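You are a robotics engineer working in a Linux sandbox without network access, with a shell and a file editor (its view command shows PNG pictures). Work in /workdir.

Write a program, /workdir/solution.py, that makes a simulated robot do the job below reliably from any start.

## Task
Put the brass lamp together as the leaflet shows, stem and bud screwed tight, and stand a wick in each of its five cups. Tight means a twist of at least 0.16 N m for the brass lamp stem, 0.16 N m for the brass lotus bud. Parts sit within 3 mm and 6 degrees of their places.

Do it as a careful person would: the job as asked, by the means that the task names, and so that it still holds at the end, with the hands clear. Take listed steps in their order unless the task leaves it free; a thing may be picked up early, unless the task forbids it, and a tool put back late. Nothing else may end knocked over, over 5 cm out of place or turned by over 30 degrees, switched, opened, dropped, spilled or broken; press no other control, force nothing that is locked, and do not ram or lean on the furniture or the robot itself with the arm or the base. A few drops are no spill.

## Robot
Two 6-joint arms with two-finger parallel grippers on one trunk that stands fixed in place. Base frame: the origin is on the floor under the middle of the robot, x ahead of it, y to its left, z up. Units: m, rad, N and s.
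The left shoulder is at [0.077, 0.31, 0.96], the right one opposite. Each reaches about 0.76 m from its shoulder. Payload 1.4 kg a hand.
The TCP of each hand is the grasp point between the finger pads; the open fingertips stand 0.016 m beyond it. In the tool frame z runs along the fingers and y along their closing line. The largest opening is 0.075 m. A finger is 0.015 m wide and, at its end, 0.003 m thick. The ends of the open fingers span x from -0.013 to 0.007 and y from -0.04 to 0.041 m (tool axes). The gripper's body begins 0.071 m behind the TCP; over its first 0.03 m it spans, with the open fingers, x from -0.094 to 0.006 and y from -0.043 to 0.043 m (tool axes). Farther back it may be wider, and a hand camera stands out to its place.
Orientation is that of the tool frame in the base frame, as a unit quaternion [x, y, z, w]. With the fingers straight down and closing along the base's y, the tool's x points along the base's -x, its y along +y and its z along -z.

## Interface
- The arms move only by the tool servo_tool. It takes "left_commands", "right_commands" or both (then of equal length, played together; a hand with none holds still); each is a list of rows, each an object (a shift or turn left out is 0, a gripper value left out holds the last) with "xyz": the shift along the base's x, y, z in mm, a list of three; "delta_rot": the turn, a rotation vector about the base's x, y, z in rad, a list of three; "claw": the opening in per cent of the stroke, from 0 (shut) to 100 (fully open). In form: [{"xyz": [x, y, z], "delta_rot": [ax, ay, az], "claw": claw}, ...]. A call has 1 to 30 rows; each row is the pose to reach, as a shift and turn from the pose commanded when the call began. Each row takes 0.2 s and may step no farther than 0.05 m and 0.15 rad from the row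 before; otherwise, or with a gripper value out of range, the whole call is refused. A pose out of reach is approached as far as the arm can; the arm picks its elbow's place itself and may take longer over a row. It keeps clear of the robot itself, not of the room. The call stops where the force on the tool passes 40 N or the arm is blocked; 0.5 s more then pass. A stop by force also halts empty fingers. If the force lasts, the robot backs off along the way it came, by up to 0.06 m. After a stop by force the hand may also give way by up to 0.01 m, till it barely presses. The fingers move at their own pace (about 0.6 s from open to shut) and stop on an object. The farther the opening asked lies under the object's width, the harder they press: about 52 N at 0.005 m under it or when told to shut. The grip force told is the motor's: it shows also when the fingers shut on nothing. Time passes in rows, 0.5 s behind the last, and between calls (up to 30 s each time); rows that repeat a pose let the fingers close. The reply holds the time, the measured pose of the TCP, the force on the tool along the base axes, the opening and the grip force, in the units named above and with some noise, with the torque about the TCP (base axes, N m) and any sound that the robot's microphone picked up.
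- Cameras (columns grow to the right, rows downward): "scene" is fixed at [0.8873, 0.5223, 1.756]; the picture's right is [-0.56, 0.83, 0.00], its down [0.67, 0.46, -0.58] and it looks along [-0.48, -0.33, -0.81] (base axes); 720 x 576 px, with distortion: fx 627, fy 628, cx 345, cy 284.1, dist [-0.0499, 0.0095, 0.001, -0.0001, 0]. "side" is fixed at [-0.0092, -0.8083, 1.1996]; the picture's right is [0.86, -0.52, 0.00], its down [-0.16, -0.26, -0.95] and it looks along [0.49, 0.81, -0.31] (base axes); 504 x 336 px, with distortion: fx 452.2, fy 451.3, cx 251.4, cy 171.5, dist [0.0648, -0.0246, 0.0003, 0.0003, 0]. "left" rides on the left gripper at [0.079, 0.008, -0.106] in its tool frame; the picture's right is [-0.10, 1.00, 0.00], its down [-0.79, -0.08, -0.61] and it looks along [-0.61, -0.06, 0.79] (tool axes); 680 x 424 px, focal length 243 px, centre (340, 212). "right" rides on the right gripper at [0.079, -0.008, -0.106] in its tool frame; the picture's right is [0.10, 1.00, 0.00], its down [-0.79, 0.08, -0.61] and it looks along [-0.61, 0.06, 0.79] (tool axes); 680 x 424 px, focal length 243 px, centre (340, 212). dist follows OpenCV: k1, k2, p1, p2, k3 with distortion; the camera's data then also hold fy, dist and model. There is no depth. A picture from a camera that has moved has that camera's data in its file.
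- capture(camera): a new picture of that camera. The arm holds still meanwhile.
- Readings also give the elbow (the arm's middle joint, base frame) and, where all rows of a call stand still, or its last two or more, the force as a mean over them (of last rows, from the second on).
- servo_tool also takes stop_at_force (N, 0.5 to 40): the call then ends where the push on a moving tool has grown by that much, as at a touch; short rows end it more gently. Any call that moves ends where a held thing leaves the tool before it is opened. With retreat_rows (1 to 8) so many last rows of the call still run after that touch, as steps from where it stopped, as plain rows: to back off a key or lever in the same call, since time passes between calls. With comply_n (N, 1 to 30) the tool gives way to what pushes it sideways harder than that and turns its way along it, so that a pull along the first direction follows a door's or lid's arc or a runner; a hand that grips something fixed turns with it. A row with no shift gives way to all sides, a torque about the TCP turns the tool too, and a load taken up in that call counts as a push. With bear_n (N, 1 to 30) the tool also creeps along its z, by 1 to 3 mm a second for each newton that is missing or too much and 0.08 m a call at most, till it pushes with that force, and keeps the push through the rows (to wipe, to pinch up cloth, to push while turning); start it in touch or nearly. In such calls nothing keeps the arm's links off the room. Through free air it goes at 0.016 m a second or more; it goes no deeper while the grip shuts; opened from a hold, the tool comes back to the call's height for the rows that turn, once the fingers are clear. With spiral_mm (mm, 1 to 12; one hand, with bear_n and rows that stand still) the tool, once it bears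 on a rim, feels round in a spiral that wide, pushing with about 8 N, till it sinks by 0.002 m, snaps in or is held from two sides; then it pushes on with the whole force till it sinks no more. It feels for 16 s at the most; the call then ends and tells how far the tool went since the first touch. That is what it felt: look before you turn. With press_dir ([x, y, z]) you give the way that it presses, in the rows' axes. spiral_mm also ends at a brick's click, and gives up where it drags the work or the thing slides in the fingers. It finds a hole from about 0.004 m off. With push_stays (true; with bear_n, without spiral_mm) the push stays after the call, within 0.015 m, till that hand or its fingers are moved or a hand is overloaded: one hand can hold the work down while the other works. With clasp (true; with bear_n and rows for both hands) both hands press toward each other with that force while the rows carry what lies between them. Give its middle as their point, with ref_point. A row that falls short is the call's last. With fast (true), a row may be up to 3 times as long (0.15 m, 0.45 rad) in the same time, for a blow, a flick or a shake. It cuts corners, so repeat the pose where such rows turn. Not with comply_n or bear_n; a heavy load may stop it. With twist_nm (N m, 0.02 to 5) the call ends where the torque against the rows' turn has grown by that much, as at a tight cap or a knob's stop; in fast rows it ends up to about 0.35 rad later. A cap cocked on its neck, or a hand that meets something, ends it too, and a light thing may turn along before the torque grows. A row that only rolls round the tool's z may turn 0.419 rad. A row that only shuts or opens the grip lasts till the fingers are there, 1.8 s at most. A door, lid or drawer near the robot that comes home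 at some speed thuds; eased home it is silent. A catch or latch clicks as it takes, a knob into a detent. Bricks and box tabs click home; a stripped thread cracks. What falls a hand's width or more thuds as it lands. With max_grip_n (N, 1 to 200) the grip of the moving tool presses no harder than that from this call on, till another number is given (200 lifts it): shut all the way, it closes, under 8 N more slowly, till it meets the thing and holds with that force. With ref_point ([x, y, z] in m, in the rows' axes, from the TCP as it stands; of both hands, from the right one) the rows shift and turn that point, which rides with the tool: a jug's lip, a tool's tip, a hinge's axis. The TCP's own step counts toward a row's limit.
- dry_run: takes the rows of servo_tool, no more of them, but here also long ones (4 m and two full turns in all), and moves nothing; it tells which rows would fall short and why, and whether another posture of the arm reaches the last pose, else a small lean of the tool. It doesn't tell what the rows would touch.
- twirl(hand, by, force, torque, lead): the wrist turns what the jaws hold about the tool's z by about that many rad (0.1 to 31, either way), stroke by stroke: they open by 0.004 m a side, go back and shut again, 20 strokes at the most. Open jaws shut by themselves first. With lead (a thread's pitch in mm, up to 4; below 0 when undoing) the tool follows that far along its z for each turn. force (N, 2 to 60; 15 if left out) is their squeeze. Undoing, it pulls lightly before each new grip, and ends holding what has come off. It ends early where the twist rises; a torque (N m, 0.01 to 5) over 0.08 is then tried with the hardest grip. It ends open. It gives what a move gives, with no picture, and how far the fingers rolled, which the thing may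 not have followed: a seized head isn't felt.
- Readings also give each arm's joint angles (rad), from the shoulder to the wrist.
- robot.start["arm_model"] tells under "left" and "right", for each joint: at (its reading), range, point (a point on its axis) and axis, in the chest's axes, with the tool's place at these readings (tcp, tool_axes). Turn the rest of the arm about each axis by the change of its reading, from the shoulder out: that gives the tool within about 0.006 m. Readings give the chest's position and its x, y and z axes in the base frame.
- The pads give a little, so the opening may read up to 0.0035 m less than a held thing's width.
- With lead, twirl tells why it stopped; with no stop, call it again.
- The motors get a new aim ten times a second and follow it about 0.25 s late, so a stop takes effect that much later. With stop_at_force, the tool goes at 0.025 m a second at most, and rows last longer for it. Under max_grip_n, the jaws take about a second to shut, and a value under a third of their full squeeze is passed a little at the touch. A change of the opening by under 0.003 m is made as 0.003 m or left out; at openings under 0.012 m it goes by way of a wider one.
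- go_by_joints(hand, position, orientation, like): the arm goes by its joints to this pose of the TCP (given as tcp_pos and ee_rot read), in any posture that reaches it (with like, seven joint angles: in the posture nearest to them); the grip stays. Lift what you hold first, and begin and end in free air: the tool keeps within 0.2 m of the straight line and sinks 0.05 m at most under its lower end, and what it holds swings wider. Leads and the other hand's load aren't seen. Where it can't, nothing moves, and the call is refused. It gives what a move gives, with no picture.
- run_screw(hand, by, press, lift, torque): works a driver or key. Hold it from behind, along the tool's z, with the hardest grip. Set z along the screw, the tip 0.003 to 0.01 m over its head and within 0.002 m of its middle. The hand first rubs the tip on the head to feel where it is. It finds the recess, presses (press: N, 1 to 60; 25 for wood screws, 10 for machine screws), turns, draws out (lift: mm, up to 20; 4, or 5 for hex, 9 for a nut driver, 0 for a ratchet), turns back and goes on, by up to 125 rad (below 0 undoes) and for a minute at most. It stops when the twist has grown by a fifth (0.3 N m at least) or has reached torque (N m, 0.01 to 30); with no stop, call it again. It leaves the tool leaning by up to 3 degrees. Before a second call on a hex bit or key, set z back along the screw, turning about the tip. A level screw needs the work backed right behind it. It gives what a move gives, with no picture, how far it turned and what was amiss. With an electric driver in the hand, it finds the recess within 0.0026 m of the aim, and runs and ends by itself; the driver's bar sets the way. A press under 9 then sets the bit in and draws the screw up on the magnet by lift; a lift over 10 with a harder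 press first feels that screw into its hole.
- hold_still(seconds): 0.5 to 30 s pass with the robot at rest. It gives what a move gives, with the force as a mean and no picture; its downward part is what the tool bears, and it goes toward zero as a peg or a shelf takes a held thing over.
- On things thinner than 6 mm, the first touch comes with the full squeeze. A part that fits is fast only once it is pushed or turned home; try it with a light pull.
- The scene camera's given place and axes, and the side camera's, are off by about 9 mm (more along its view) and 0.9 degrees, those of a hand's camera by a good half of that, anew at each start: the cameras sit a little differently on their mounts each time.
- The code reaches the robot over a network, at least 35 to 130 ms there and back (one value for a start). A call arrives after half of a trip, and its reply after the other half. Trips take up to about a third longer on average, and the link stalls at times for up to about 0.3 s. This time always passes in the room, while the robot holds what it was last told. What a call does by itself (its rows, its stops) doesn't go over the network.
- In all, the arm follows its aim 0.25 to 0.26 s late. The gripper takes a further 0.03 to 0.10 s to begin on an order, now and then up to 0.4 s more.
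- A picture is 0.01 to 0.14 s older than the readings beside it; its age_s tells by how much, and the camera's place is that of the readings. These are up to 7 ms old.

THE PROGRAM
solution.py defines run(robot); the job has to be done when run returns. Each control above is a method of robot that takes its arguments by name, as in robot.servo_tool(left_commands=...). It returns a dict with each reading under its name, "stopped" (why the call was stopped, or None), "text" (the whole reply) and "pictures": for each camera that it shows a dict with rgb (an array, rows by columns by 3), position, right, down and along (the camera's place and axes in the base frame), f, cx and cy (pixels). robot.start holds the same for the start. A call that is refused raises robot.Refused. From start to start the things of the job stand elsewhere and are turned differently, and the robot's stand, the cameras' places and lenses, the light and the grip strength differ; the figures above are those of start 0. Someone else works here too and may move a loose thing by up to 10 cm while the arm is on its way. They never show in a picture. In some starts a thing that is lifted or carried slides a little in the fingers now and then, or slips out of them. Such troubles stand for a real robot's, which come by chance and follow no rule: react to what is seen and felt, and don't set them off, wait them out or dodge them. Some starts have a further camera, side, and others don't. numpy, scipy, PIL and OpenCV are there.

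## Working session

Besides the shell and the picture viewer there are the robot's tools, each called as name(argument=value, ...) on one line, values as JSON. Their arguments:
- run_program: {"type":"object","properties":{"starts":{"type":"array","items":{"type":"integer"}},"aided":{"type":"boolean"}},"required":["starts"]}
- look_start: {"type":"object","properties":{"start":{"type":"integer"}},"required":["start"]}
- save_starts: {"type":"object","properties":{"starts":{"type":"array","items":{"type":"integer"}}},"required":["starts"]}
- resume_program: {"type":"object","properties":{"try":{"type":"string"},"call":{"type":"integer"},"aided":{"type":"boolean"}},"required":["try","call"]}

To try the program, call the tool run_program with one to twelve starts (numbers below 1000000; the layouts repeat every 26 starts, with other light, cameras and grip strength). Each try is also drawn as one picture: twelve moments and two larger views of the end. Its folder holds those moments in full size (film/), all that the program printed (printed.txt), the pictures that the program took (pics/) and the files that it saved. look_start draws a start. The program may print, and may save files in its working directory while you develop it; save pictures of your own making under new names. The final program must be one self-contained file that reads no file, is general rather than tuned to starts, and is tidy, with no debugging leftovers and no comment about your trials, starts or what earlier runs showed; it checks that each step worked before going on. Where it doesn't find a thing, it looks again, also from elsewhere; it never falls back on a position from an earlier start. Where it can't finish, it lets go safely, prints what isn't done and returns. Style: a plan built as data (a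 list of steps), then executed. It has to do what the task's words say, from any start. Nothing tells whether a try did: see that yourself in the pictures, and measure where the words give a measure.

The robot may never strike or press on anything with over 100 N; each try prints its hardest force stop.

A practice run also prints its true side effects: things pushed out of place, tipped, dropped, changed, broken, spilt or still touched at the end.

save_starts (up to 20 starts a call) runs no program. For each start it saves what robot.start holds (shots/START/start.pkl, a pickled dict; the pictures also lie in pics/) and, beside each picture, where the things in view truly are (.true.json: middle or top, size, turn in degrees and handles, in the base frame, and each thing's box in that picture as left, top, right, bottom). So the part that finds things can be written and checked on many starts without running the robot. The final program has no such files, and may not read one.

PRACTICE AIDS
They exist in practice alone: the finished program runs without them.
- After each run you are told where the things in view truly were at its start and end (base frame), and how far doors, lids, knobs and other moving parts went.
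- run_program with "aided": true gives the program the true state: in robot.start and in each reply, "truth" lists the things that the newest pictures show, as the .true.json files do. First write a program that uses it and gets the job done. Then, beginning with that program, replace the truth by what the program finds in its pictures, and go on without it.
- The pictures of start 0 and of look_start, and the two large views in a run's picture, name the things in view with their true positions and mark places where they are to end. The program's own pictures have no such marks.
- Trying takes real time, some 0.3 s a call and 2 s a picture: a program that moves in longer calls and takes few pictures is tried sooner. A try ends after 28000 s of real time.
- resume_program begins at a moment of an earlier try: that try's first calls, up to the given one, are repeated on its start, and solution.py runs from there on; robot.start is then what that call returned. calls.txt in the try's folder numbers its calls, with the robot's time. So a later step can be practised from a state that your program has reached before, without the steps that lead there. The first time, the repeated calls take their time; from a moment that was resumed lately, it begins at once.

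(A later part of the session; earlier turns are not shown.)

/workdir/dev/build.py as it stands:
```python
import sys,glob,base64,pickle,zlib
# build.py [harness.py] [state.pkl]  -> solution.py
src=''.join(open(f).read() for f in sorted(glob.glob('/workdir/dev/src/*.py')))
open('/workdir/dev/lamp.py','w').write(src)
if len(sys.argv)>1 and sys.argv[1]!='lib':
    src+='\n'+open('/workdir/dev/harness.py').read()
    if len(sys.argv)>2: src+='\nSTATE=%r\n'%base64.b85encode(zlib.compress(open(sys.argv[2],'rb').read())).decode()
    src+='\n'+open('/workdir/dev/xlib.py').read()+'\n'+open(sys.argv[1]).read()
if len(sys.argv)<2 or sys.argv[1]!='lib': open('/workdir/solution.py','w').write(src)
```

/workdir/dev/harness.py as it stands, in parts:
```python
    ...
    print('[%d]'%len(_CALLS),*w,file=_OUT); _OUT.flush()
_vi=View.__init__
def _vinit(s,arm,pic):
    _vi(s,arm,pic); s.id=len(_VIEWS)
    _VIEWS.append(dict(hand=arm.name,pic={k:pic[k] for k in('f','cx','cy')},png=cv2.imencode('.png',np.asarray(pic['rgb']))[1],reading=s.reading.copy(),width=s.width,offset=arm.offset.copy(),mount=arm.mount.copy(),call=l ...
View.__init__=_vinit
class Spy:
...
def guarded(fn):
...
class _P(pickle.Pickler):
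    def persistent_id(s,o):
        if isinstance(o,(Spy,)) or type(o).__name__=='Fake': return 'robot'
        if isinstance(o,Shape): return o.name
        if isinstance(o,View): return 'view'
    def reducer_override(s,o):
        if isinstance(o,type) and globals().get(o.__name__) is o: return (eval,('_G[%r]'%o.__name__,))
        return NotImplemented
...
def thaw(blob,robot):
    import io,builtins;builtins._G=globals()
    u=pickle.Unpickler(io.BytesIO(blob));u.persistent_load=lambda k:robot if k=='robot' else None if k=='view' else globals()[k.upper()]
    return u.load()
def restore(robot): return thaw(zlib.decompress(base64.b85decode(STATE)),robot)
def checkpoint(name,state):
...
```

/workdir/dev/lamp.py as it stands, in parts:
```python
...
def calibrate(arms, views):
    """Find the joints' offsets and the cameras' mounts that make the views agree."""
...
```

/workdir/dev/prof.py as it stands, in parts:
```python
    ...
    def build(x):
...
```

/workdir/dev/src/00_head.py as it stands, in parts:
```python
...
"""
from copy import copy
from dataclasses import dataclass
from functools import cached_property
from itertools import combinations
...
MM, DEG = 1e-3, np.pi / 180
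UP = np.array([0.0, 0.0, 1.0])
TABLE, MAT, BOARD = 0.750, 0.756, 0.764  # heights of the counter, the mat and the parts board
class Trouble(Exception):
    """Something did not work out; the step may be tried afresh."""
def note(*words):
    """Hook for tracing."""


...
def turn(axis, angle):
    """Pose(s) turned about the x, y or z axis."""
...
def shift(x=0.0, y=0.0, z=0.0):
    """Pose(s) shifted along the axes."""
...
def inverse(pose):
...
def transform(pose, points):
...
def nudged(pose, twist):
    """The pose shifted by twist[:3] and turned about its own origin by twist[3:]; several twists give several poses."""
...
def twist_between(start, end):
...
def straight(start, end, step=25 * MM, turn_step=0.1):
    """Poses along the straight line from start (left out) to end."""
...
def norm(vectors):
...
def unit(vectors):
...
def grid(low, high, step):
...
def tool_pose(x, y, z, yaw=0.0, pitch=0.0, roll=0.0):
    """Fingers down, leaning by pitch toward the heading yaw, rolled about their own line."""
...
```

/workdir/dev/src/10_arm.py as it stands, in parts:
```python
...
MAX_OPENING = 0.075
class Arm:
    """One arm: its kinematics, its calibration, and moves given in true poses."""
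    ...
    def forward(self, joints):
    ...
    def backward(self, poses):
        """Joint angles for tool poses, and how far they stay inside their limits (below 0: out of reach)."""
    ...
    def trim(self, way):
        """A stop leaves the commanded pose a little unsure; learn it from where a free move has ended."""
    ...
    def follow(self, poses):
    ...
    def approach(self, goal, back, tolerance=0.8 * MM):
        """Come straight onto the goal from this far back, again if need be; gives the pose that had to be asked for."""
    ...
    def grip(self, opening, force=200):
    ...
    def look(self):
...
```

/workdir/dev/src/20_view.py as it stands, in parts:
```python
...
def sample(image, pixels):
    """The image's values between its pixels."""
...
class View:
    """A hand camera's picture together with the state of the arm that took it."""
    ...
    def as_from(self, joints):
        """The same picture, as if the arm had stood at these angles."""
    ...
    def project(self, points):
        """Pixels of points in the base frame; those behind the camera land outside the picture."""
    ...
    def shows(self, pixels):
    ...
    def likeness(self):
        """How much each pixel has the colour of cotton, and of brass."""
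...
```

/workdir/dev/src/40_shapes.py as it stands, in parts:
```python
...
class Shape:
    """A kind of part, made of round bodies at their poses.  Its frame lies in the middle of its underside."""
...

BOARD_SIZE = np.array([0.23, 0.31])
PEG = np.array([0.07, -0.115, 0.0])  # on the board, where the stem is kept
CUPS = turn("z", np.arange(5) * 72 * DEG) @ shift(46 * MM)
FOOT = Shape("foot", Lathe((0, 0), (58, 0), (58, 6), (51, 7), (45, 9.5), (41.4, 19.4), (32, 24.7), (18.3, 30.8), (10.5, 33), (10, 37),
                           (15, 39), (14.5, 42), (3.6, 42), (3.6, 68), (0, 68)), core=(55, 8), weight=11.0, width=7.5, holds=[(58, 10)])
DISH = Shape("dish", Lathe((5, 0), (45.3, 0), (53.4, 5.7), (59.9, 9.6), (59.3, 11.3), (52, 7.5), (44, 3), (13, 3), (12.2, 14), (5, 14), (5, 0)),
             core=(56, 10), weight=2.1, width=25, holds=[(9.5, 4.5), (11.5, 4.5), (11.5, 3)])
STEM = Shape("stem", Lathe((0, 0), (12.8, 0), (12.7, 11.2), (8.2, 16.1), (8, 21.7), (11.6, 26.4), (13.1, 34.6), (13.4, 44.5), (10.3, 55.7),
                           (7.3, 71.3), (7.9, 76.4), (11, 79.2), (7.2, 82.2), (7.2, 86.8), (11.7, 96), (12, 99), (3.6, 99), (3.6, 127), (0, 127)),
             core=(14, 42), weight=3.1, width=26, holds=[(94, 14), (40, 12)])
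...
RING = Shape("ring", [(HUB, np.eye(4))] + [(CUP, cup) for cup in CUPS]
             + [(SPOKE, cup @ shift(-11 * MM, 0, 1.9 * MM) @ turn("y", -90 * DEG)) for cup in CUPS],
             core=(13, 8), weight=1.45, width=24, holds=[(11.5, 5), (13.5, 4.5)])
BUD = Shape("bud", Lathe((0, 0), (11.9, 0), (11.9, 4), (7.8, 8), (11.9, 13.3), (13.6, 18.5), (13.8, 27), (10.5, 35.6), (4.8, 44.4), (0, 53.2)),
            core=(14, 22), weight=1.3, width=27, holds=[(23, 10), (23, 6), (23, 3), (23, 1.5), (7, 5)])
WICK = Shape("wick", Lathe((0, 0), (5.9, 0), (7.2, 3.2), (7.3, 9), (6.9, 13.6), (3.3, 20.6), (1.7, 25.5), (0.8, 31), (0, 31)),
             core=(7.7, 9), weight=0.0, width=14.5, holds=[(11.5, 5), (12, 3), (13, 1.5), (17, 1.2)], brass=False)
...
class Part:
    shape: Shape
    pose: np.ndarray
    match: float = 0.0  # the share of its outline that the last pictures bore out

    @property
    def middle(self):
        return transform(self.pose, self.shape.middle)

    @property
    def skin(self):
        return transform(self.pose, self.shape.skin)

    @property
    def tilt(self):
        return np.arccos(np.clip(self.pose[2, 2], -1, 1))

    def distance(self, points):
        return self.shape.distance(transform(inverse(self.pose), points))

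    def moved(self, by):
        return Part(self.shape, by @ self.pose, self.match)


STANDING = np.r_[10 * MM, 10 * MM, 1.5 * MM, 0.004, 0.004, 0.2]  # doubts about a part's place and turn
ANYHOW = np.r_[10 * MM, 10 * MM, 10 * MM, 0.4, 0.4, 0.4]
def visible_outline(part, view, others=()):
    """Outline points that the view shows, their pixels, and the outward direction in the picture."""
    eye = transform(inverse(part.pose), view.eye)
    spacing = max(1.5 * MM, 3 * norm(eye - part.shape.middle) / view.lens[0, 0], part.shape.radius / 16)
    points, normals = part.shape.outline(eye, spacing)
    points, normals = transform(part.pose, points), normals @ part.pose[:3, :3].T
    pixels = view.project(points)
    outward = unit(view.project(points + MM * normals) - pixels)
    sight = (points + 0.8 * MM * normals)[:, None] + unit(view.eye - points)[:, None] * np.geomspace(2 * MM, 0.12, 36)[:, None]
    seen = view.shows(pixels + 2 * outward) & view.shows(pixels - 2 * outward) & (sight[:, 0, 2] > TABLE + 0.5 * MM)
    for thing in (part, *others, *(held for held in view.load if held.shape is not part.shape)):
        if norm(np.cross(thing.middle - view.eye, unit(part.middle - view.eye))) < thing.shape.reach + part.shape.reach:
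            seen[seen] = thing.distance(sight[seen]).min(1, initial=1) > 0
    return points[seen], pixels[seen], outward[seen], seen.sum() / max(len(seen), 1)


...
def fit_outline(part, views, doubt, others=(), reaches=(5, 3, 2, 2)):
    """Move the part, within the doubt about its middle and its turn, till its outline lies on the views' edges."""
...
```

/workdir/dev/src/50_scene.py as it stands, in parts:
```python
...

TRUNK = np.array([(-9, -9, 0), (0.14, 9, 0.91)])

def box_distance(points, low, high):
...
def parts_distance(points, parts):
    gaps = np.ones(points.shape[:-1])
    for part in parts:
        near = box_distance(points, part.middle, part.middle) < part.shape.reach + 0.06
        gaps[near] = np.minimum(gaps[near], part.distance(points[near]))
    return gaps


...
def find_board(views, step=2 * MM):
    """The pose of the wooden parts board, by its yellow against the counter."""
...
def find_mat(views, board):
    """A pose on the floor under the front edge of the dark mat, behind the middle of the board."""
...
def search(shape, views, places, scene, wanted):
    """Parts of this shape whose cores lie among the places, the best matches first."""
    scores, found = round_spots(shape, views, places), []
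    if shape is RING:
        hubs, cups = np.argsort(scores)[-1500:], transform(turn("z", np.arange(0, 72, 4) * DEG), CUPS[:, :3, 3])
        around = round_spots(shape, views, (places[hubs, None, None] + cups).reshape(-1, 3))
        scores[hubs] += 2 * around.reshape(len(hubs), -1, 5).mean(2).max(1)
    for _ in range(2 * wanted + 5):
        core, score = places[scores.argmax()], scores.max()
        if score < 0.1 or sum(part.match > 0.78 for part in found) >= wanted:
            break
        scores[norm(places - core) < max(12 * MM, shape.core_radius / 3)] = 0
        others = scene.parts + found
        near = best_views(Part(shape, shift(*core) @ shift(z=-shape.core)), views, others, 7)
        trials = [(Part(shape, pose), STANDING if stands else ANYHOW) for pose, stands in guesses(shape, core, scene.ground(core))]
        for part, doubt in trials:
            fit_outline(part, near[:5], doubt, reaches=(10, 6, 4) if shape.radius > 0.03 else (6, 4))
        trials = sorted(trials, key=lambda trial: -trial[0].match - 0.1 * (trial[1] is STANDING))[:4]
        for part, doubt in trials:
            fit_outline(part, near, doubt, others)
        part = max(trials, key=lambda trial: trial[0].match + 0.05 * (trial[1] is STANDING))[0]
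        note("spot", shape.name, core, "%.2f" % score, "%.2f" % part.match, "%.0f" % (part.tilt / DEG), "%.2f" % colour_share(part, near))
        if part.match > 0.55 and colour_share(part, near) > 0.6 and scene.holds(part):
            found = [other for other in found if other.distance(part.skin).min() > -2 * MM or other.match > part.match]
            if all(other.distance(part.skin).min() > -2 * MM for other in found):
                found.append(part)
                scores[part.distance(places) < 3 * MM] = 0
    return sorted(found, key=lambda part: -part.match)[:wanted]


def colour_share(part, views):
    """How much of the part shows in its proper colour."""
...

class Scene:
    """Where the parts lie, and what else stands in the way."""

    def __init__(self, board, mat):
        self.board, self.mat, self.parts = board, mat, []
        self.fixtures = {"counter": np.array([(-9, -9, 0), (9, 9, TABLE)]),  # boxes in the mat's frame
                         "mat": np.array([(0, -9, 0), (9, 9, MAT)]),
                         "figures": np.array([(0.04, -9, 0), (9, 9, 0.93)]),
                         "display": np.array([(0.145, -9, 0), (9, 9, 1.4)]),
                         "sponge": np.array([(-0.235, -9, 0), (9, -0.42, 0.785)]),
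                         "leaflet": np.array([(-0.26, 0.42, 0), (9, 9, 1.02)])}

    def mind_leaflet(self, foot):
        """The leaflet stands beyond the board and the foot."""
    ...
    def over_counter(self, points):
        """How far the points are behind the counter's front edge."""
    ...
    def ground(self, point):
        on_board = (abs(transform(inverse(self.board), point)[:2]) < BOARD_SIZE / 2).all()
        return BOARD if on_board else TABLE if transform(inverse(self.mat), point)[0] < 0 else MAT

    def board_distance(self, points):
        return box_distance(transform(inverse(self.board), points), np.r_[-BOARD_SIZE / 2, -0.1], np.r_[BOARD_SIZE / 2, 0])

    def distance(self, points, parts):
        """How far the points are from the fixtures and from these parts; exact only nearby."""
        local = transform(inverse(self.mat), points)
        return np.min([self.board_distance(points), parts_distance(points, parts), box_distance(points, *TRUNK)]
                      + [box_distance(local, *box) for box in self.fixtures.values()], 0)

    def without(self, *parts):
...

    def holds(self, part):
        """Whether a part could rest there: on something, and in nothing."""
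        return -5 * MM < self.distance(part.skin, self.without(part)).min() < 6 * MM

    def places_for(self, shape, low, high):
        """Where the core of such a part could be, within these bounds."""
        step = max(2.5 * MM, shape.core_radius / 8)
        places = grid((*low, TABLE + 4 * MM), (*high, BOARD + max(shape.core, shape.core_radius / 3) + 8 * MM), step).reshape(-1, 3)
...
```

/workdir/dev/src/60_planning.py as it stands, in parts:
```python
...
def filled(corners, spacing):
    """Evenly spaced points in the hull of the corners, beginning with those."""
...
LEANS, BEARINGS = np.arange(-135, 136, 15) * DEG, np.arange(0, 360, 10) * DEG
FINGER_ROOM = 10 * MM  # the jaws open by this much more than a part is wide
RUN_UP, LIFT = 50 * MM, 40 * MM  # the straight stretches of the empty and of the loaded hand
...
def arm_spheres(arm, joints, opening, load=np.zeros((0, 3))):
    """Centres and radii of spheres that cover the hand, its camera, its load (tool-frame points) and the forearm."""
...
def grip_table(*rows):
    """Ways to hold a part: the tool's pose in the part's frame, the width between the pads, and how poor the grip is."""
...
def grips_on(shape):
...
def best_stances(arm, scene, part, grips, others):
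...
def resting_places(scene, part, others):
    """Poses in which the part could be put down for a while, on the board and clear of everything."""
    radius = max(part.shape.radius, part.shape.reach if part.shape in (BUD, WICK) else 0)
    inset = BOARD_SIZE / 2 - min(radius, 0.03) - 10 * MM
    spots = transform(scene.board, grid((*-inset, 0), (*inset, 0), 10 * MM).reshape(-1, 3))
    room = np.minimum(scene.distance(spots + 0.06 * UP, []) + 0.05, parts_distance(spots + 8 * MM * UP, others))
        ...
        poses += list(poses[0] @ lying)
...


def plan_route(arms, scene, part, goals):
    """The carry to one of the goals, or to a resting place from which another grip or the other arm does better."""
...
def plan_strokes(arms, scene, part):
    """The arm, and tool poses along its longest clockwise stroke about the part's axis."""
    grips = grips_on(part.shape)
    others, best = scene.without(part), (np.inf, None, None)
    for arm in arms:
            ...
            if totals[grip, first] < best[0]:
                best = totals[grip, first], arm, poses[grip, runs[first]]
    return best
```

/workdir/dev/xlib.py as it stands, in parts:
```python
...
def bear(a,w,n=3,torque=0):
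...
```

```bash
cd /workdir/dev && python3 - <<'E'
def sub(f,a,b,n=1):
    s=open(f).read(); assert s.count(a)>=1,(f,a); open(f,'w').write(s.replace(a,b) if n==0 else s.replace(a,b,n))
sub('src/00_head.py','from functools import cached_property','from functools import cache, cached_property')
f='src/40_shapes.py'
sub(f,'''    @property
    def skin(self):''','''    @property
    def reach(self):
        return self.shape.reach

    @property
    def skin(self):''')
sub(f,'thing.shape.reach + part.shape.reach','thing.reach + part.reach')
sub(f,'''BOARD_SIZE = np.array([0.23, 0.31])
PEG = np.array([0.07, -0.115, 0.0])  # on the board, where the stem is kept
''','')
f='src/50_scene.py'
sub(f,'''TRUNK = np''','''BOARD_SIZE = np.array([0.23, 0.31])
PEG = np.array([0.07, -0.115, 0.0])  # on the board, where the stem is kept
TRUNK = np''')
sub(f,'part.shape.reach + 0.06','part.reach + 0.06')
sub(f,'        others = scene.parts + found\n','        others = scene.screens() + found\n')
sub(f,'''class Scene:''','''class Board:
    """The wooden parts board; its frame lies in the middle of its top."""
    reach = norm(BOARD_SIZE) / 2

    def __init__(self, pose):
        self.pose, self.middle = pose, pose[:3, 3]

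    def distance(self, points):
        return box_distance(transform(inverse(self.pose), points), np.r_[-BOARD_SIZE / 2, -0.1], np.r_[BOARD_SIZE / 2, 0])


class Scene:''')
sub(f,'self.board, self.mat, self.parts = board, mat, []','self.board, self.mat, self.parts = Board(board), mat, []')
sub(f,'''        on_board = (abs(transform(inverse(self.board), point)[:2]) < BOARD_SIZE / 2).all()
''','''        on_board = self.board.distance(np.r_[point[:2], TABLE]) < 0
''')
sub(f,'''    def board_distance(self, points):
        return box_distance(transform(inverse(self.board), points), np.r_[-BOARD_SIZE / 2, -0.1], np.r_[BOARD_SIZE / 2, 0])

''','')
sub(f,'self.board_distance(points)','self.board.distance(points)')
sub(f,'''    def holds(self''','''    def screens(self, *parts):
        """What may hide these parts."""
        return self.without(*parts) + [Board(shift(z=-2 * MM) @ self.board.pose)]

    def holds(self''')
s=open(f).read()
s=s[:s.index('    def places_for')]+'''    def places_for(self, shape, centre, reach):
        """Where the core of such a part could be, on the counter or on another part, within reach of the centre."""
        step, above = max(2.5 * MM, shape.core_radius / 8), max(shape.core, shape.core_radius / 3) + 8 * MM
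        low, high = centre[:2] - reach, centre[:2] + reach
        places = [grid((*low, TABLE + 4 * MM), (*high, BOARD + above), step)]
        places += [grid(np.r_[np.maximum(part.skin.min(0)[:2], low), max(BOARD + above, part.skin[:, 2].min())],
                        np.r_[np.minimum(part.skin.max(0)[:2], high), part.skin[:, 2].max() + above], step) for part in self.parts]
        places = np.concatenate([block.reshape(-1, 3) for block in places])
        gaps = self.distance(places, self.parts)
        return places[(gaps > min(shape.core, shape.core_radius) / 2) & (gaps < shape.core + 6 * MM)]
'''
open(f,'w').write(s)
f='src/60_planning.py'
sub(f,'transform(scene.board, ','transform(scene.board.pose, ',0)
sub(f,'part.shape.reach if','part.reach if')
sub(f,'''    """The arm, and tool poses along its longest clockwise stroke about the part's axis."""
    grips = grips_on(part.shape)
    others, best = scene.without(part), (np.inf, None, None)''','''    """The arm, the tool's first pose and the angle of a long clockwise stroke about the part's axis."""
    grips = grips_on(part.shape)
    others, best = scene.without(part), (np.inf,)''')
sub(f,'''                best = totals[grip, first], arm, poses[grip, runs[first]]
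    return best''','''                best = totals[grip, first], arm, poses[grip, first], length * BEARINGS[1]
    if len(best) == 1:
        raise Trouble(f"there is no way to turn the {part.shape.name}")
    return best[1:]


def plan_giving(arm, scene, goals):
    """The best of the goals for the part as it sits in the hand: its number, and the tool's pose there."""
    grips, best = grip_table((inverse(arm.held.pose), arm.width, 0.0)), (np.inf,)
    for k, goal in enumerate(goals):
        for rise in np.arange(5) * MM:  # the fingers may need it let go a little higher
            poses, costs = best_stances(arm, scene, Part(arm.held.shape, shift(z=rise) @ goal), grips, scene.parts)
            if costs[0] + rise / (1.5 * MM) < best[0]:
                best = costs[0] + rise / (1.5 * MM), k, poses[0]
    if len(best) == 1:
        raise Trouble(f"the {arm.held.shape.name} can't be put down in this grip")
    return best[1:]''')
E
cat > src/65_paths.py <<'E'


# ---------------------------------------------------------------- paths and viewpoints

MARGIN = 12 * MM


def clearances(arm, scene, joints, opening):
    """The spheres of the arm and its load in these postures, and how far each keeps from everything."""
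    centres, radii = arm_spheres(arm, joints, opening, arm.held.skin[::3] if arm.held else np.zeros((0, 3)))
    gaps = scene.distance(centres, scene.parts) - radii
    if arm.held:  # should it slip out, it is to fall on the counter
        gaps[:, 0] = np.minimum(gaps[:, 0], scene.over_counter(centres[:, 0]))
    return centres, gaps


def plan_path(arm, scene, goal, opening, chance):
    """Postures from the present one to the goal, with free straight moves between them."""
    ends = np.array([arm.joints, goal])
    end_centres, end_gaps = clearances(arm, scene, ends, opening)

    def free(joints):
        centres, gaps = clearances(arm, scene, joints, opening)
        allowed = (end_gaps - MM + 0.2 * norm(centres[:, None] - end_centres)).min(1)
        return (gaps > np.minimum(allowed, MARGIN)).all(1)

    @cache
    def passable(i, j):
        steps = np.linspace(nodes[i], nodes[j], int(5 * lengths[i, j]))
        return free(steps[3::6]).all() and free(steps).all()

    nodes = ends
    shares, rises, backs = np.reshape(np.meshgrid([0, 0.5, 1], [0.02, 0.05, 0.1, 0.16, 0.22], [0, 0.04, 0.1]), (3, -1))
    for spread in (0, 0.15, 0.3, 0.5):
        blends = ends[0] + shares[:, None] * (ends[1] - ends[0]) + chance.normal(0, spread, (len(shares), 6))
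        joints, slack = arm.backward(shift(z=rises) @ arm.forward(blends) @ shift(z=-backs))
        nodes = np.r_[nodes, joints[(slack > 0.05) & free(joints)]]
        tips = arm.forward(nodes)[:, :3, 3]
        lengths = norm(tips[:, None] - tips) / 0.04 + norm(nodes[:, None] - nodes) / 0.3 + 3
        links = lengths.copy()
        while (before := shortest_path(links, indices=0, return_predecessors=True)[1])[1] >= 0:
            chain = [1]
            while chain[0]:
                chain.insert(0, before[chain[0]])
            blocked = next((pair for pair in zip(chain, chain[1:]) if not passable(*sorted(pair))), None)
            if blocked is None:
                return nodes[chain]
            links[blocked] = links[blocked[::-1]] = np.inf
    raise Trouble("there is no free path")


def eased(arm, postures):
    """Joint angles, one for each servo row, that begin and end each stretch gently."""
    path = []
    for start, end in zip(postures, postures[1:]):
        way = twist_between(arm.forward(start), arm.forward(end))
        rows = int(1.5 * max(norm(way[:3]) / 0.04, norm(way[3:]) / 0.13, abs(end - start).max() / 0.13)) + 2
        path += [start + (end - start) * (1 - np.cos(np.pi * row / rows)) / 2 for row in range(1, rows + 1)]
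    return path


def plan_vantage(arm, scene, part, near, eyes, chance, lowest=0.0):
    """A tool pose round the one given that shows the part well, and from another side than these eyes."""
    pivot, view, screens = shift(*part.middle), View(arm, arm.picture), scene.screens(part)
    for spread in (1, 1.6, 2.5):
        twists = spread * chance.normal(size=(300, 6)) * (0.025, 0.025, 0.025, 0.3, 0.3, 0.5)
        poses = nudged(pivot, twists) @ inverse(pivot) @ near
        joints, slack = arm.backward(poses)
        able = (slack > 0.1) & (poses[:, 2, 3] > lowest)
        able[able] = clearances(arm, scene, joints[able], arm.width)[1].min(1, initial=1) > MARGIN + 8 * MM
        poses, joints = poses[able], joints[able]
        sights = (poses @ arm.mount)[:, :3, 3] - part.middle
        apart = norm(unit(sights)[:, None] - unit(np.reshape(eyes, (-1, 3)) - part.middle)).min(1, initial=0.6)
        worth = (0.2 + apart) * np.minimum(0.17 / norm(sights), 1) / (1 + 0.1 * norm(joints - arm.joints))
        best = np.argsort(-worth)[:24]
        shares = np.array([visible_outline(part, view.as_from(joints[k]), screens)[3] for k in best])
        if len(best) > 3 and shares.max() > 0.1:
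            return poses[best[(worth[best] * shares).argmax()]]
    raise Trouble(f"there is no view of the {part.shape.name}")
E
cat > src/70_job.py <<'E'


# ---------------------------------------------------------------- the job

SURVEY = {  # tool poses for the first pictures: x, y, z, heading, lean, roll
    "left": [(0.27, 0.28, 1.06, -0.1, 0.6, 0.0), (0.42, 0.2, 1.06, -0.2, 0.5, 0.0), (0.30, 0.10, 0.96, -0.2, 0.1, 0.0),
             (0.38, 0.06, 0.96, -0.6, 0.15, 1.1), (0.46, 0.05, 0.96, -0.1, 0.3, 0.0), (0.38, -0.03, 0.98, -1.2, 0.4, 0.0),
             (0.33, -0.04, 0.95, -0.8, 0.15, -0.9)],
    "right": [(0.33, -0.47, 0.97, -0.3, 0.3, 0.0), (0.37, -0.45, 0.88, 0.2, 0.25, 0.0), (0.28, -0.30, 1.04, 0.0, 0.6, 0.0),
              (0.40, -0.30, 0.96, 0.0, 0.1, 1.2), (0.52, -0.27, 0.95, 0.0, 0.25, 0.0), (0.43, -0.17, 0.98, 1.0, 0.35, 0.0),
              (0.27, -0.17, 0.95, 0.1, 0.05, 0.0), (0.38, -0.08, 0.96, 0.6, 0.15, -1.1), (0.47, -0.08, 0.955, 0.1, 0.3, 0.0),
              (0.35, 0.06, 0.97, 0.8, 0.3, 0.0)]}
SEATS = {FOOT: 0.0, DISH: 42 * MM, STEM: 56 * MM, RING: 155 * MM, BUD: 171 * MM}  # heights in the finished lamp
STUDS = {DISH: FOOT, STEM: FOOT, RING: STEM, BUD: STEM}  # on whose stud each part goes
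THREAD, PITCH = 3.3 * MM, 1.1 * MM  # how far the stem and the bud go down as they are screwed on, and in one turn
TIGHT = 0.22  # N m; the task asks for 0.16
CUP_FLOORS = CUPS @ shift(z=2.5 * MM)
SEATED = np.r_[2 * MM, 2 * MM, 2 * MM, 0.01, 0.01, 0.2]  # doubts about a part on the lamp,
GRIPPED = np.r_[[1.2 * MM] * 3, [0.03] * 3]  # about one in the hand,
SLIPPED = np.r_[[5 * MM] * 3, [0.2] * 3]  # and about one that has slid there


def best_fit(trials, views, screens, reaches=(8, 5, 3, 2)):
    """Fit each (part, doubt) and give the best part; a later one has to be clearly better."""
    best = None
    for part, doubt in trials:
        fit_outline(part, views, doubt, screens, reaches)
        if best is None or part.match > best.match + 0.04:
            best = part
    return best


class Job:
    """What is known of the counter and the lamp, and the steps that work on them."""

    def __init__(self, robot):
        self.arms = [Arm(robot, name) for name in SURVEY]
        self.chance = np.random.default_rng(0)
        self.scene = None
        self.lamp, self.cups = {}, {}  # the parts put together, by shape, and the wicks, by cup
        self.turned = {}  # how far the stem and the bud have been screwed on
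        self.last_seen = None  # where a part got lost

    def loose(self, shape):
        return [part for part in self.scene.without(*self.lamp.values(), *self.cups.values()) if part.shape is shape]

    # moving

    def move(self, arm, pose, opening=None):
        goal, slack = arm.backward(pose)
        if slack < 0:
            raise Trouble("a pose is out of reach")
        postures = plan_path(arm, self.scene, goal, max(arm.width, opening or 0), self.chance)
        note("move", arm.name, pose[:3, 3], len(postures))
        arm.run(eased(arm, postures), opening)
        arm.trim(postures[-1] - postures[-2])

    def park(self, arm):
        pose = tool_pose(0.15, 0.52 * arm.side, 1.07, yaw=1.2 * arm.side)
        if norm(arm.pose[:3, 3] - pose[:3, 3]) > 0.05:
            self.move(arm, pose)

    def travel(self, arm, pose, opening=None):
        """Bring one hand to the pose, with the other out of its way."""
        self.park(self.arms[arm is self.arms[0]])
        self.move(arm, pose, opening)

    def back_off(self, arm):
        arm.follow(straight(arm.pose, arm.pose @ shift(z=-RUN_UP), 8 * MM))

    def lift(self, arm):
        arm.follow(straight(arm.pose, shift(z=LIFT) @ arm.pose, 6 * MM))

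    # looking

    def views_of(self, arm, part, near, eyes=(), count=2, lowest=0.0):
        """Pictures of the part from round the pose near, from sides unlike each other and the given eyes."""
        views = []
        for _ in range(count):
            self.travel(arm, plan_vantage(arm, self.scene, part, near, [*eyes, *(view.eye for view in views)], self.chance, lowest))
            views.append(arm.look())
        return views

    def views_from_above(self, part, lowest=0.0):
        x, y, z = part.middle
        arm = min(self.arms, key=lambda arm: abs(y - 0.8 * arm.base[1] - 0.2 * arm.pose[1, 3]))
        away = part.middle - arm.base
        near = tool_pose(x, y, z, np.arctan2(away[1], away[0]), np.clip(3.5 * (norm(away[:2]) - 0.38), 0, 0.9))
        return self.views_of(arm, part, shift(z=max(0.05, lowest - z - 0.02)) @ near @ shift(z=-0.05), lowest=lowest)

    def survey(self):
        """Calibrate both hands and find the board, the mat and the parts."""
        aside = lambda arm: arm.follow(straight(arm.pose, tool_pose(0.22, 0.36 * arm.side, 1.0, 0, 0.1), 0.04, 0.13))
        views = []
        for arm, other in (self.arms, self.arms[::-1]):
            aside(other)
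            for place in SURVEY[arm.name]:
                arm.follow(straight(arm.pose, tool_pose(*place), 0.04, 0.12))
                views.append(arm.look())
        calibrate(self.arms, views)
        board = find_board(views)
        self.scene = scene = Scene(board, find_mat(views, board))
        for shape in (FOOT, DISH, RING, STEM, BUD, WICK):
            places = scene.places_for(shape, board[:3, 3] + (0, 0.04, 0), np.array([0.18, 0.36]))
            scene.parts += search(shape, views, places, scene, len(CUPS) if shape is WICK else 1)
        note("survey", board[:3, 3], self.scene.mat[:3, 3], *[f"\n   {p.shape.name} {p.middle} {p.tilt / DEG:.0f} {p.match:.2f}" for p in scene.parts])

    def seek(self, shape, wanted=1):
        """Look over the counter, from the likeliest place on, till so many loose parts of this shape are known."""
        scene, views = self.scene, []
        likeliest = transform(scene.board.pose, PEG + (0.04, 0, 0)) if self.last_seen is None else self.last_seen
        spots = transform(scene.board.pose, grid((-0.13, -0.27, 0), (0.13, 0.39, 0), 0.13).reshape(-1, 3))
        for spot in [likeliest, *sorted(spots, key=lambda spot: norm(spot - likeliest))]:
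            missing = wanted - len(self.loose(shape))
            if missing <= 0:
                break
            with suppress(Trouble):
                mark = Part(WICK, shift(*spot[:2], scene.ground(spot)))
                views = views[-6:] + self.views_from_above(mark, lowest=0.87 if STEM in self.lamp else 0.93)
                scene.parts += search(shape, views, scene.places_for(shape, spot, 0.1), scene, missing)
            note("seek", shape.name, spot, [(p.middle, round(p.match, 2)) for p in self.loose(shape)])
        self.last_seen = None
        if not self.loose(shape):
            raise Trouble(f"the {shape.name} wasn't found")
        return self.loose(shape)

    def refind(self, part, views):
        """Bring a loose part in line with fresh views; if it has gone far, the step has to begin again."""
        scene, shape, before = self.scene, part.shape, part.middle
        trials = [(Part(shape, part.pose), ANYHOW)]
        if part.tilt < 12 * DEG:
            yaw = np.arctan2(part.pose[1, 0], part.pose[0, 0])
            trials.insert(0, (Part(shape, shift(*part.pose[:2, 3], scene.ground(before)) @ turn("z", yaw)), STANDING))
        found = best_fit(trials, views, scene.screens(part))
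        scene.parts.remove(part)
        note("refind", shape.name, (twist_between(part.pose, found.pose) * 1e3).round(1), "tilt %.0f match %.2f colour %.2f" % (found.tilt / DEG, found.match, colour_share(found, views)), [v.id for v in views])
        if found.match < 0.7 or colour_share(found, views) < 0.6:
            near = search(shape, views, scene.places_for(shape, before, 0.12), scene, 1)
            if not near:
                self.last_seen = before
                raise Trouble(f"the {shape.name} is no longer there")
            found = near[0]
        part.pose, part.match = found.pose, found.match
        scene.parts.append(part)
        if norm(part.middle - before) > 15 * MM:
            raise Trouble(f"the {shape.name} has been moved")

    def height_of(self, shape):
        """How high a part sits on the lamp just now."""
        return SEATS[shape] + (max(THREAD - PITCH * self.turned[shape] / (2 * np.pi), 0) if shape in self.turned else 0)

    def refind_lamp(self, views):
        """Bring the lamp in line with fresh views; if it has gone far, the step has to begin again."""
        round_parts = [part for part in self.lamp.values() if part.shape is not RING]
        whole = Shape("lamp", [(part.shape.bodies[0][0], shift(z=self.height_of(part.shape))) for part in round_parts], core=(0, 0))
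        before = shift(*self.lamp[FOOT].pose[:2, 3], TABLE)
        found = best_fit([(Part(whole, before), STANDING)], views, self.scene.screens(*round_parts))
        if found.match < 0.55:
            screens = self.scene.screens(*self.lamp.values(), *self.cups.values())
            trials = [(found, STANDING)] + [(Part(whole, pose), STANDING) for pose in brassy_places(whole, before, views)]
            found = best_fit(trials, views, screens)
        note("lamp", (twist_between(self.lamp[FOOT].pose, found.pose) * 1e3).round(1), "match %.2f" % found.match, [v.id for v in views])
        if found.match < 0.45:
            raise Trouble("the lamp can't be made out")
        for shape, part in self.lamp.items():
            part.pose = found.pose @ shift(z=self.height_of(shape)) @ turn("z", np.arctan2(part.pose[1, 0], part.pose[0, 0]))
        if RING in self.lamp:
            ring = self.lamp[RING]
            trials = [(Part(RING, ring.pose @ turn("z", yaw * DEG)), SEATED) for yaw in (0, 12, -12, 24, -24, 36)]
            best = best_fit(trials, views, self.scene.screens(ring), reaches=(5, 3, 2))
            note("ring", (twist_between(ring.pose, best.pose) * 1e3).round(1), "match %.2f" % best.match)
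            ring.pose, ring.match = best.pose, best.match
            for cup, wick in self.cups.items():
                wick.pose = ring.pose @ CUP_FLOORS[cup]
        if norm(found.pose[:3, 3] - before[:3, 3]) > 15 * MM:
            raise Trouble("the lamp has been moved")

    def refind_held(self, arm, views):
        """See how the part sits in the hand."""
        views = [view.as_from(arm.joints) for view in views]
        tool = views[0].tool
        found = best_fit([(arm.held.moved(tool), doubt) for doubt in (GRIPPED, SLIPPED)], views, [], reaches=(6, 4, 3, 2))
        note("held", found.shape.name, (twist_between(tool @ arm.held.pose @ shift(*found.shape.middle), found.pose @ shift(*found.shape.middle)) * 1e3).round(1), "match %.2f" % found.match, "w %.1f" % (arm.width * 1e3), [v.id for v in views])
        if found.match > 0.4:
            arm.held = found.moved(inverse(tool))

    # taking and giving

    def take(self, part, goals):
        """Pick the part up in a grip that suits one of the goals or a resting place; gives the route."""
        shape = part.shape
        route = plan_route(self.arms, self.scene, part, goals)
        if route.arm:
            near = route.take @ shift(z=-RUN_UP)
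            views = self.views_of(route.arm, part, near, [(near @ route.arm.mount)[:3, 3]])
        else:
            views = self.views_from_above(part)
        self.refind(part, views)
        route = plan_route(self.arms, self.scene, part, goals)
        if not route.arm:
            raise Trouble(f"the {shape.name} is out of reach")
        arm, planned = route.arm, part.pose
        note("route", shape.name, arm.name, "%.1f" % route.cost, (inverse(part.pose) @ route.take)[:3, 2:].T, "relay" * all(route.goal is not goal for goal in goals))
        self.travel(arm, route.take @ shift(z=-RUN_UP), route.width + FINGER_ROOM)
        views.append(arm.look())
        last = best_fit([(Part(shape, planned), SEATED)], views[-1:], self.scene.screens(part))
        self.refind(part, views if last.match > 0.4 else views[-1:])
        take = part.pose @ inverse(planned) @ route.take
        arm.approach(take, -RUN_UP * take[:3, 2])
        arm.grip(0, 5 if shape is WICK else 8 if route.width > 0.04 else 200)
        note("gripped", shape.name, "%.1f" % (arm.width * 1e3), (twist_between(take, arm.pose) * 1e3).round(1))
        if not 0.4 * route.width < arm.width < route.width + 4 * MM:
            raise Trouble(f"the {shape.name} isn't between the fingers")
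        self.scene.parts.remove(part)
        arm.held = part.moved(inverse(arm.pose))
        pads = transform(inverse(take), part.middle)[1] - arm.held.middle[1]
        arm.held = arm.held.moved(shift(y=pads))  # the jaws centre it
        arm.burden_point = arm.held.middle
        arm.bear(shape.weight)
        self.lift(arm)
        self.check_hold(arm)
        return route

    def check_hold(self, arm):
        if arm.width < 0.3 * arm.held.shape.width:
            raise Trouble(f"the {arm.held.shape.name} has slipped out")

    def let_go(self, arm):
        """Open the hand and draw it back; gives the part as it was left."""
        part, arm.held = arm.held.moved(arm.pose), None
        self.scene.parts.append(part)
        arm.bear(0)
        arm.grip(arm.width + FINGER_ROOM)
        self.back_off(arm)
        return part

    def set_down(self, arm, goals):
        """Put the held part at one of the goals; gives that goal's number and the part."""
        k, pose = plan_giving(arm, self.scene, goals)
        self.travel(arm, shift(z=LIFT) @ pose)
        held = arm.held
        self.refind_held(arm, [arm.look()])
        if norm(held.skin - arm.held.skin).max() > MM:
            pose = plan_giving(arm, self.scene, goals[k:k + 1])[1]
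        above = shift(z=8 * MM) @ pose
        asked = arm.approach(above, (LIFT - 8 * MM) * UP)
        arm.follow(straight(above, pose, 3 * MM) + (asked - above))
        note("down", (twist_between(pose, arm.pose) * 1e3).round(1), "rise %.1f" % (1e3 * ((pose @ arm.held.pose)[2, 3] - goals[k][2, 3])))
        self.check_hold(arm)
        return k, self.let_go(arm)

    def fetch(self, part, goals):
        """Get the part into a hand that can put it at one of the goals, by way of resting places if need be."""
        for _ in range(3):
            route = self.take(part, goals)
            if any(route.goal is goal for goal in goals):
                return route
            part = self.set_down(route.arm, [route.goal])[1]
        raise Trouble(f"no grip on the {part.shape.name} will do")

    def recover(self):
        """Empty the hands and draw them back."""
        for arm in self.arms:
            if arm.held and arm.width > 0.3 * arm.held.shape.width:
                with suppress(Trouble):
                    self.lift(arm)
                self.set_down(arm, resting_places(self.scene, arm.held.moved(arm.pose), self.scene.parts))
                continue
            if arm.held:
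                self.last_seen, arm.held = arm.pose[:3, 3], None
            arm.bear(0)
            arm.grip(np.clip(arm.width + FINGER_ROOM, 0.03, MAX_OPENING))
            if self.scene and clearances(arm, self.scene, arm.joints[None], arm.width)[1].min() < MARGIN:
                self.back_off(arm)

    # the steps

    def find_foot(self):
        for shape in (STEM, FOOT):
            part = self.seek(shape)[0]
        self.lamp[FOOT] = part
        self.scene.mind_leaflet(part)

    def mount(self, shape):
        """Put a part on its stud."""
        if shape in self.lamp:
            return
        place = lambda: self.lamp[FOOT].pose @ shift(z=SEATS[shape])
        carrier = self.lamp[STUDS[shape]]
        route = self.fetch(self.seek(shape)[0], [place()])
        arm, depth = route.arm, SEATS[carrier.shape] + carrier.shape.height - SEATS[shape]
        views = self.views_of(arm, carrier, shift(z=depth + 0.03) @ route.give)
        self.refind_lamp(views)
        self.refind_held(arm, views)
        seated = plan_giving(arm, self.scene, [place()])[1]
        self.travel(arm, shift(z=depth + 0.02) @ seated)
        views.append(arm.look())
        self.refind_lamp(views)
        self.refind_held(arm, views[-1:])
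        stud = best_fit([(Part(carrier.shape, carrier.pose), SEATED)], views, self.scene.screens(carrier), reaches=(3, 2))
        note("stud", (twist_between(carrier.pose, stud.pose) * 1e3).round(1), "%.2f" % stud.match)
        seat = stud.pose @ shift(z=carrier.shape.height - depth)
        seated = plan_giving(arm, self.scene, [seat])[1]
        self.thread(arm, shift(z=seat[2, 3] - (seated @ arm.held.pose)[2, 3]) @ seated, depth)
        part = self.let_go(arm)
        self.lamp[shape] = part
        if shape in (STEM, BUD):
            self.turned[shape] = 0.0
        self.check_seat(arm, part)

    def thread(self, arm, seated, depth):
        """Feel for the stud, which reaches by depth above the seat, and slide the held part down on it."""
        seat, above = (seated @ arm.held.pose)[:3, 3], shift(z=depth + 6 * MM) @ seated
        spots = grid((-8 * MM, -8 * MM, 0), (8 * MM, 8 * MM, 0), 0.5 * MM).reshape(-1, 3)
        takes = lambda offset: np.exp(-(norm((spots - offset)[..., :2]) / (1.5 * MM)) ** 4)
        belief = 1 / (1 + (norm(spots) / (3 * MM)) ** 2) ** 2
        asked = arm.approach(above, 14 * MM * UP)
        for _ in range(20):
            spot = spots[(takes(spots[:, None]) @ belief).argmax()]
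            start = shift(*spot) @ asked
            arm.follow([*straight(arm.pose, start, 6 * MM), start, *straight(start, shift(z=-19 * MM) @ start, 4 * MM)])
            self.check_hold(arm)
            reached = (arm.pose @ arm.held.pose)[:3, 3] - seat
            note("peck", (spot[:2] * 1e3).round(1), ((reached - depth * UP) * 1e3).round(1), arm.force)
            if reached[2] < depth - 4.5 * MM:
                break
            belief *= (1 - 0.7 * takes(spot)) * (1 - 0.7 * takes(reached))
        else:
            raise Trouble(f"the {arm.held.shape.name} doesn't go on its stud")
        arm.follow(straight(arm.pose, shift(z=-reached[2] - 4 * MM) @ arm.pose, 4 * MM))
        note("seated", (((arm.pose @ arm.held.pose)[:3, 3] - seat) * 1e3).round(1), arm.force)

    def check_seat(self, arm, part):
        """See that a part is at its place on the lamp; if not, it counts as loose again."""
        views = [arm.look()]
        views += self.views_of(arm, part, arm.pose, [views[0].eye], count=1)
        self.refind_lamp(views)
        found = best_fit([(Part(part.shape, part.pose), SLIPPED)], views, self.scene.screens(part))
        miss = found.middle - part.middle
        note("seat", part.shape.name, (miss * 1e3).round(1), "tilt %.1f match %.2f" % (found.tilt / DEG, found.match))
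        if found.match < 0.5 or norm(miss) > 5 * MM or found.tilt > 6 * DEG:
            part.pose = found.pose
            del self.lamp[part.shape]
            raise Trouble(f"the {part.shape.name} doesn't sit right")

    def tighten(self, shape):
        """Turn a part clockwise, stroke by stroke, till the wrist feels it tight."""
        self.mount(shape)
        part = self.lamp[shape]
        arm, first, sweep = plan_strokes(self.arms, self.scene, part)
        note("strokes", arm.name, "%.0f" % (sweep / DEG), (inverse(part.pose) @ first)[:3, 2:].T)
        first = inverse(part.pose) @ first
        count = int(np.ceil(sweep / (35 * DEG)))
        legs = turn("z", -sweep / count * (np.arange(count)[:, None] + np.linspace(0.2, 1, 5))) @ first
        near = part.pose @ legs[count // 2, 0] @ shift(z=-RUN_UP)
        views = self.views_of(arm, part, near)
        self.refind_lamp(views)
        self.travel(arm, part.pose @ first @ shift(z=-RUN_UP), shape.width + FINGER_ROOM)
        arm.approach(part.pose @ first, -RUN_UP * (part.pose @ first)[:3, 2])

        def resistance(leg):
            arm.follow(part.pose @ leg)
            return arm.moment[2]

        def go_back():
            views = [arm.look()]
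            arm.follow(part.pose @ np.r_[legs.reshape(-1, 4, 4)[-2::-1], [first]])
            self.refind_lamp(views + [arm.look()])

        idle, tight = [resistance(leg) for leg in legs], 0
        note("idle", idle)
        while tight < 2:
            if self.turned[shape] > 45:
                self.turned[shape] = 0.0
                raise Trouble(f"the {shape.name} doesn't get tight")
            go_back()
            arm.grip(0)
            if arm.width < 0.5 * shape.width:
                raise Trouble(f"the {shape.name} isn't between the fingers")
            arm.burden_point = np.zeros(3)
            arm.bear(-1.5)
            for leg, friction in zip(legs, idle):
                torque = resistance(leg) - friction
                self.turned[shape] += sweep / count
                tight = tight + 1 if torque > TIGHT and self.turned[shape] > 12 else 0
                note("turn", "%.1f %.2f" % (self.turned[shape], torque), (twist_between(part.pose @ leg[-1], arm.pose) * 1e3).round(0), arm.force, "%.1f" % (arm.width * 1e3))
                if tight == 2:
                    break
            arm.bear(0)
            arm.grip(shape.width + FINGER_ROOM)
        self.turned[shape] = max(self.turned[shape], 2 * np.pi * THREAD / PITCH)
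        self.back_off(arm)
        self.check_seat(arm, part)

    def fill_cups(self, count):
        """Stand wicks in the cups till so many are filled."""
        while len(self.cups) < count:
            ring, free = self.lamp[RING], [cup for cup in range(len(CUPS)) if cup not in self.cups]
            goals = lambda: list(ring.pose @ CUP_FLOORS[free] @ shift(z=1.5 * MM))
            wick = min(self.seek(WICK), key=lambda wick: (wick.tries, wick.tilt < 30 * DEG, wick.middle[1]))
            wick.tries += 1
            route = self.fetch(wick, goals())
            arm = route.arm
            views = self.views_of(arm, ring, shift(z=LIFT) @ route.give)
            self.refind_lamp(views)
            self.refind_held(arm, views)
            k, wick = self.set_down(arm, goals())
            self.cups[free[k]] = wick
            views = [arm.look()]
            self.check_wicks(views + self.views_of(arm, wick, arm.pose, [views[0].eye], count=1), [free[k]])

    def check_wicks(self, views, cups):
        """See that wicks stand upright in the middle of these cups; those that don't count as loose again."""
        self.refind_lamp(views)
        for cup in cups:
            wick = self.cups[cup]
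            found = best_fit([(Part(WICK, wick.pose), doubt) for doubt in (SEATED * (1, 1, 0.5, 1, 1, 1), SLIPPED)], views, self.scene.screens(wick))
            miss = found.middle - wick.middle
            note("wick", cup, (miss * 1e3).round(1), "tilt %.1f match %.2f" % (found.tilt / DEG, found.match))
            if found.match < 0.5 or norm(miss[:2]) > 2.8 * MM or found.tilt > 6 * DEG:
                wick.pose = found.pose
                del self.cups[cup]
                raise Trouble("a wick doesn't stand right")

    def clear_hands(self):
        for arm in self.arms:
            self.park(arm)


PLAN = [
    ("look the counter over", Job.survey),
    ("find the foot", Job.find_foot),
    ("put the dish on the foot", Job.mount, DISH),
    ("stand the stem on the foot", Job.mount, STEM),
    ("screw the stem tight", Job.tighten, STEM),
    ("put the ring on the stem", Job.mount, RING),
    ("stand the bud on the stem", Job.mount, BUD),
    ("screw the bud tight", Job.tighten, BUD),
    *[(f"stand wick {count} in a cup", Job.fill_cups, count) for count in range(1, len(CUPS) + 1)],
    ("draw the hands back", Job.clear_hands),
]
ATTEMPTS = 6


def carry_out(job, title, action, *arguments):
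    """Do one step, afresh after each trouble; tells whether it got done."""
    for _ in range(ATTEMPTS):
        try:
            action(job, *arguments)
            return True
        except Trouble as trouble:
            print(f"{title}: {trouble}")
            note("TROUBLE", title, trouble)
        for _ in range(3):
            with suppress(Trouble):
                job.recover()
                break
    return False


def run(robot):
    job = Job(robot)
    for number, step in enumerate(PLAN):
        if not carry_out(job, *step):
            with suppress(Trouble):
                job.clear_hands()
            print("Not done: " + "; ".join(title for title, *_ in PLAN[number:]))
            return
    print("The lamp is put together, with a wick in each cup.")
E
python3 - <<'E'
def sub(f,a,b,n=1):
    s=open(f).read(); assert s.count(a)>=1,(f,a); open(f,'w').write(s.replace(a,b) if n==0 else s.replace(a,b,n))
import os;os.chdir('/workdir/dev')
sub('src/00_head.py','from copy import copy','from contextlib import suppress\nfrom copy import copy')
sub('src/40_shapes.py','''bore out
''','''bore out
    tries: int = 0
''')
sub('src/50_scene.py','''class Board:''','''def brassy_places(shape, pose, views, reach=0.13, count=8):
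    """Poses round the given one where the views show brass all over the shape."""
    offsets = grid((-reach, -reach, 0), (reach, reach, 0), 5 * MM).reshape(-1, 3)
    skins = transform(pose, shape.skin[::8]) + offsets[:, None]
    shown = [(view.shows(pixels), sample(view.likeness[True], pixels)) for view in views for pixels in [view.project(skins)]]
    scores = sum((seen * brass).sum(1) for seen, brass in shown) / (sum(seen.sum(1) for seen, _ in shown) + 0.1 * skins.shape[1])
    for _ in range(count):
        best = offsets[scores.argmax()]
        scores[norm(offsets - best) < 12 * MM] = 0
        yield shift(*best) @ pose


class Board:''')
E
cat > x_job.py <<'E'
def main(robot):
    first=0
    if 'STATE' in globals():
        first,job=restore(robot)
        if 'PATCH' in globals(): first=PATCH(job,first)
    else: job=Job(robot)
    for number in range(first,min(len(PLAN),LAST)):
        note('STEP',PLAN[number][0],'t=%s'%(_CALLS[-1][2].get('time') if _CALLS else 0))
        if not carry_out(job,*PLAN[number]):
            print('FAILED',PLAN[number][0]);note('FAILED');return
        checkpoint('s%d'%(number+1),(number+1,job))
    note('DONE t=%s'%_CALLS[-1][2].get('time'))
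LAST=99
run=guarded(main)
E
python3 - <<'E'
s=open('/workdir/dev/harness.py').read()
s=s.replace("        if isinstance(o,View): return 'view'\n","        if isinstance(o,View): return 'view'\n        if isinstance(o,np.ndarray) and o.shape==(424,680,3): return 'rgb'\n")
s=s.replace("None if k=='view' else","None if k=='view' else np.zeros((424,680,3),np.uint8) if k=='rgb' else")
s=s.replace("""def _vinit(s,arm,pic):
    _vi(s,arm,pic); s.id=len(_VIEWS)
""","""_lk=Arm.look
def _look(arm):
    s=_lk(arm); pic=arm.picture; s.id=len(_VIEWS)
""").replace("_vi=View.__init__\n","").replace("call=len(_CALLS)))\nView.__init__=_vinit","call=len(_CALLS),held=arm.held and (arm.held.shape.name,arm.held.pose.copy())))\n    return s\nArm.look=_look")
open('/workdir/dev/harness.py','w').write(s)
s=open('/workdir/dev/build.py').read()
s=s.replace("open('/workdir/dev/xlib.py').read()+'\\n'+","")
open('/workdir/dev/build.py','w').write(s)
E
cat harness.py | head -14; python3 build.py lib; python3 -c "import lamp"; cat ../shots/8/pics/*right.true.json | head -c 1200; ls ../shots/8/pics
```

```text
import pickle,base64,zlib,traceback,time as _time
np.set_printoptions(precision=4,suppress=True,linewidth=220)
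_OUT=open('out.txt','w'); _VIEWS=[]; _CALLS=[]
def note(*w):
    print('[%d]'%len(_CALLS),*w,file=_OUT); _OUT.flush()
_lk=Arm.look
def _look(arm):
    s=_lk(arm); pic=arm.picture; s.id=len(_VIEWS)
    _VIEWS.append(dict(hand=arm.name,pic={k:pic[k] for k in('f','cx','cy')},png=cv2.imencode('.png',np.asarray(pic['rgb']))[1],reading=s.reading.copy(),width=s.width,offset=arm.offset.copy(),mount=arm.mount.copy(),call=len(_CALLS),held=arm.held and (arm.held.shape.name,arm.held.pose.copy())))
    return s
Arm.look=_look
class Spy:
    def __init__(s,r): s.r=r; s.start=r.start; s.Refused=r.Refused; s.truth=r.start.get('truth')
    def __getattr__(s,n):
{"time_s": 0.0, "things": [{"name": "brass lamp foot", "centre": [0.419, 0.18, 0.784], "size": [0.116, 0.116, 0.068], "yaw": 116.0, "tilt": 0, "foot_top_z": [0.75, 0.818], "box": [641, 219, 680, 262]}, {"name": "brass drip dish", "centre": [0.445, -0.01, 0.771], "size": [0.12, 0.12, 0.014], "yaw": -90.0, "tilt": 0, "foot_top_z": [0.764, 0.778], "box": [548, 225, 625, 273]}, {"name": "five-cup lamp ring", "centre": [0.405, -0.13, 0.772], "size": [0.114, 0.111, 0.016], "yaw": -90.0, "tilt": 0, "foot_top_z": [0.764, 0.78], "box": [497, 200, 571, 253]}, {"name": "cotton wick", "centre": [0.374, -0.24, 0.779], "size": [0.015, 0.015, 0.031], "yaw": -162.0, "tilt": 0, "foot_top_z": [0.764, 0.795], "box": [472, 203, 486, 218]}, {"name": "cotton wick", "centre": [0.493, -0.134, 0.779], "size": [0.015, 0.015, 0.031], "yaw": -36.0, "tilt": 0, "foot_top_z": [0.764, 0.795], "box": [500, 259, 513, 274]}, {"name": "cotton wick", "centre": [0.344, -0.02, 0.779], "size": [0.015, 0.015, 0.031], "yaw": -144.0, "tilt": 0, "foot_top_z": [0.764, 0.795], "box": [613, 197, 637, 212]}, {"name": "cotton wick", "centre": [0.525, -0.041, 0.768], "size": [0.015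, 0.015, 0.031], "yaw": -89.0, "tilt": 31, "foot_t000_left.json
000_left.png
000_left.true.json
000_right.json
000_right.png
000_right.true.json
000_scene.json
000_scene.png
000_scene.true.json
000_side.json
000_side.png
000_side.true.json
```

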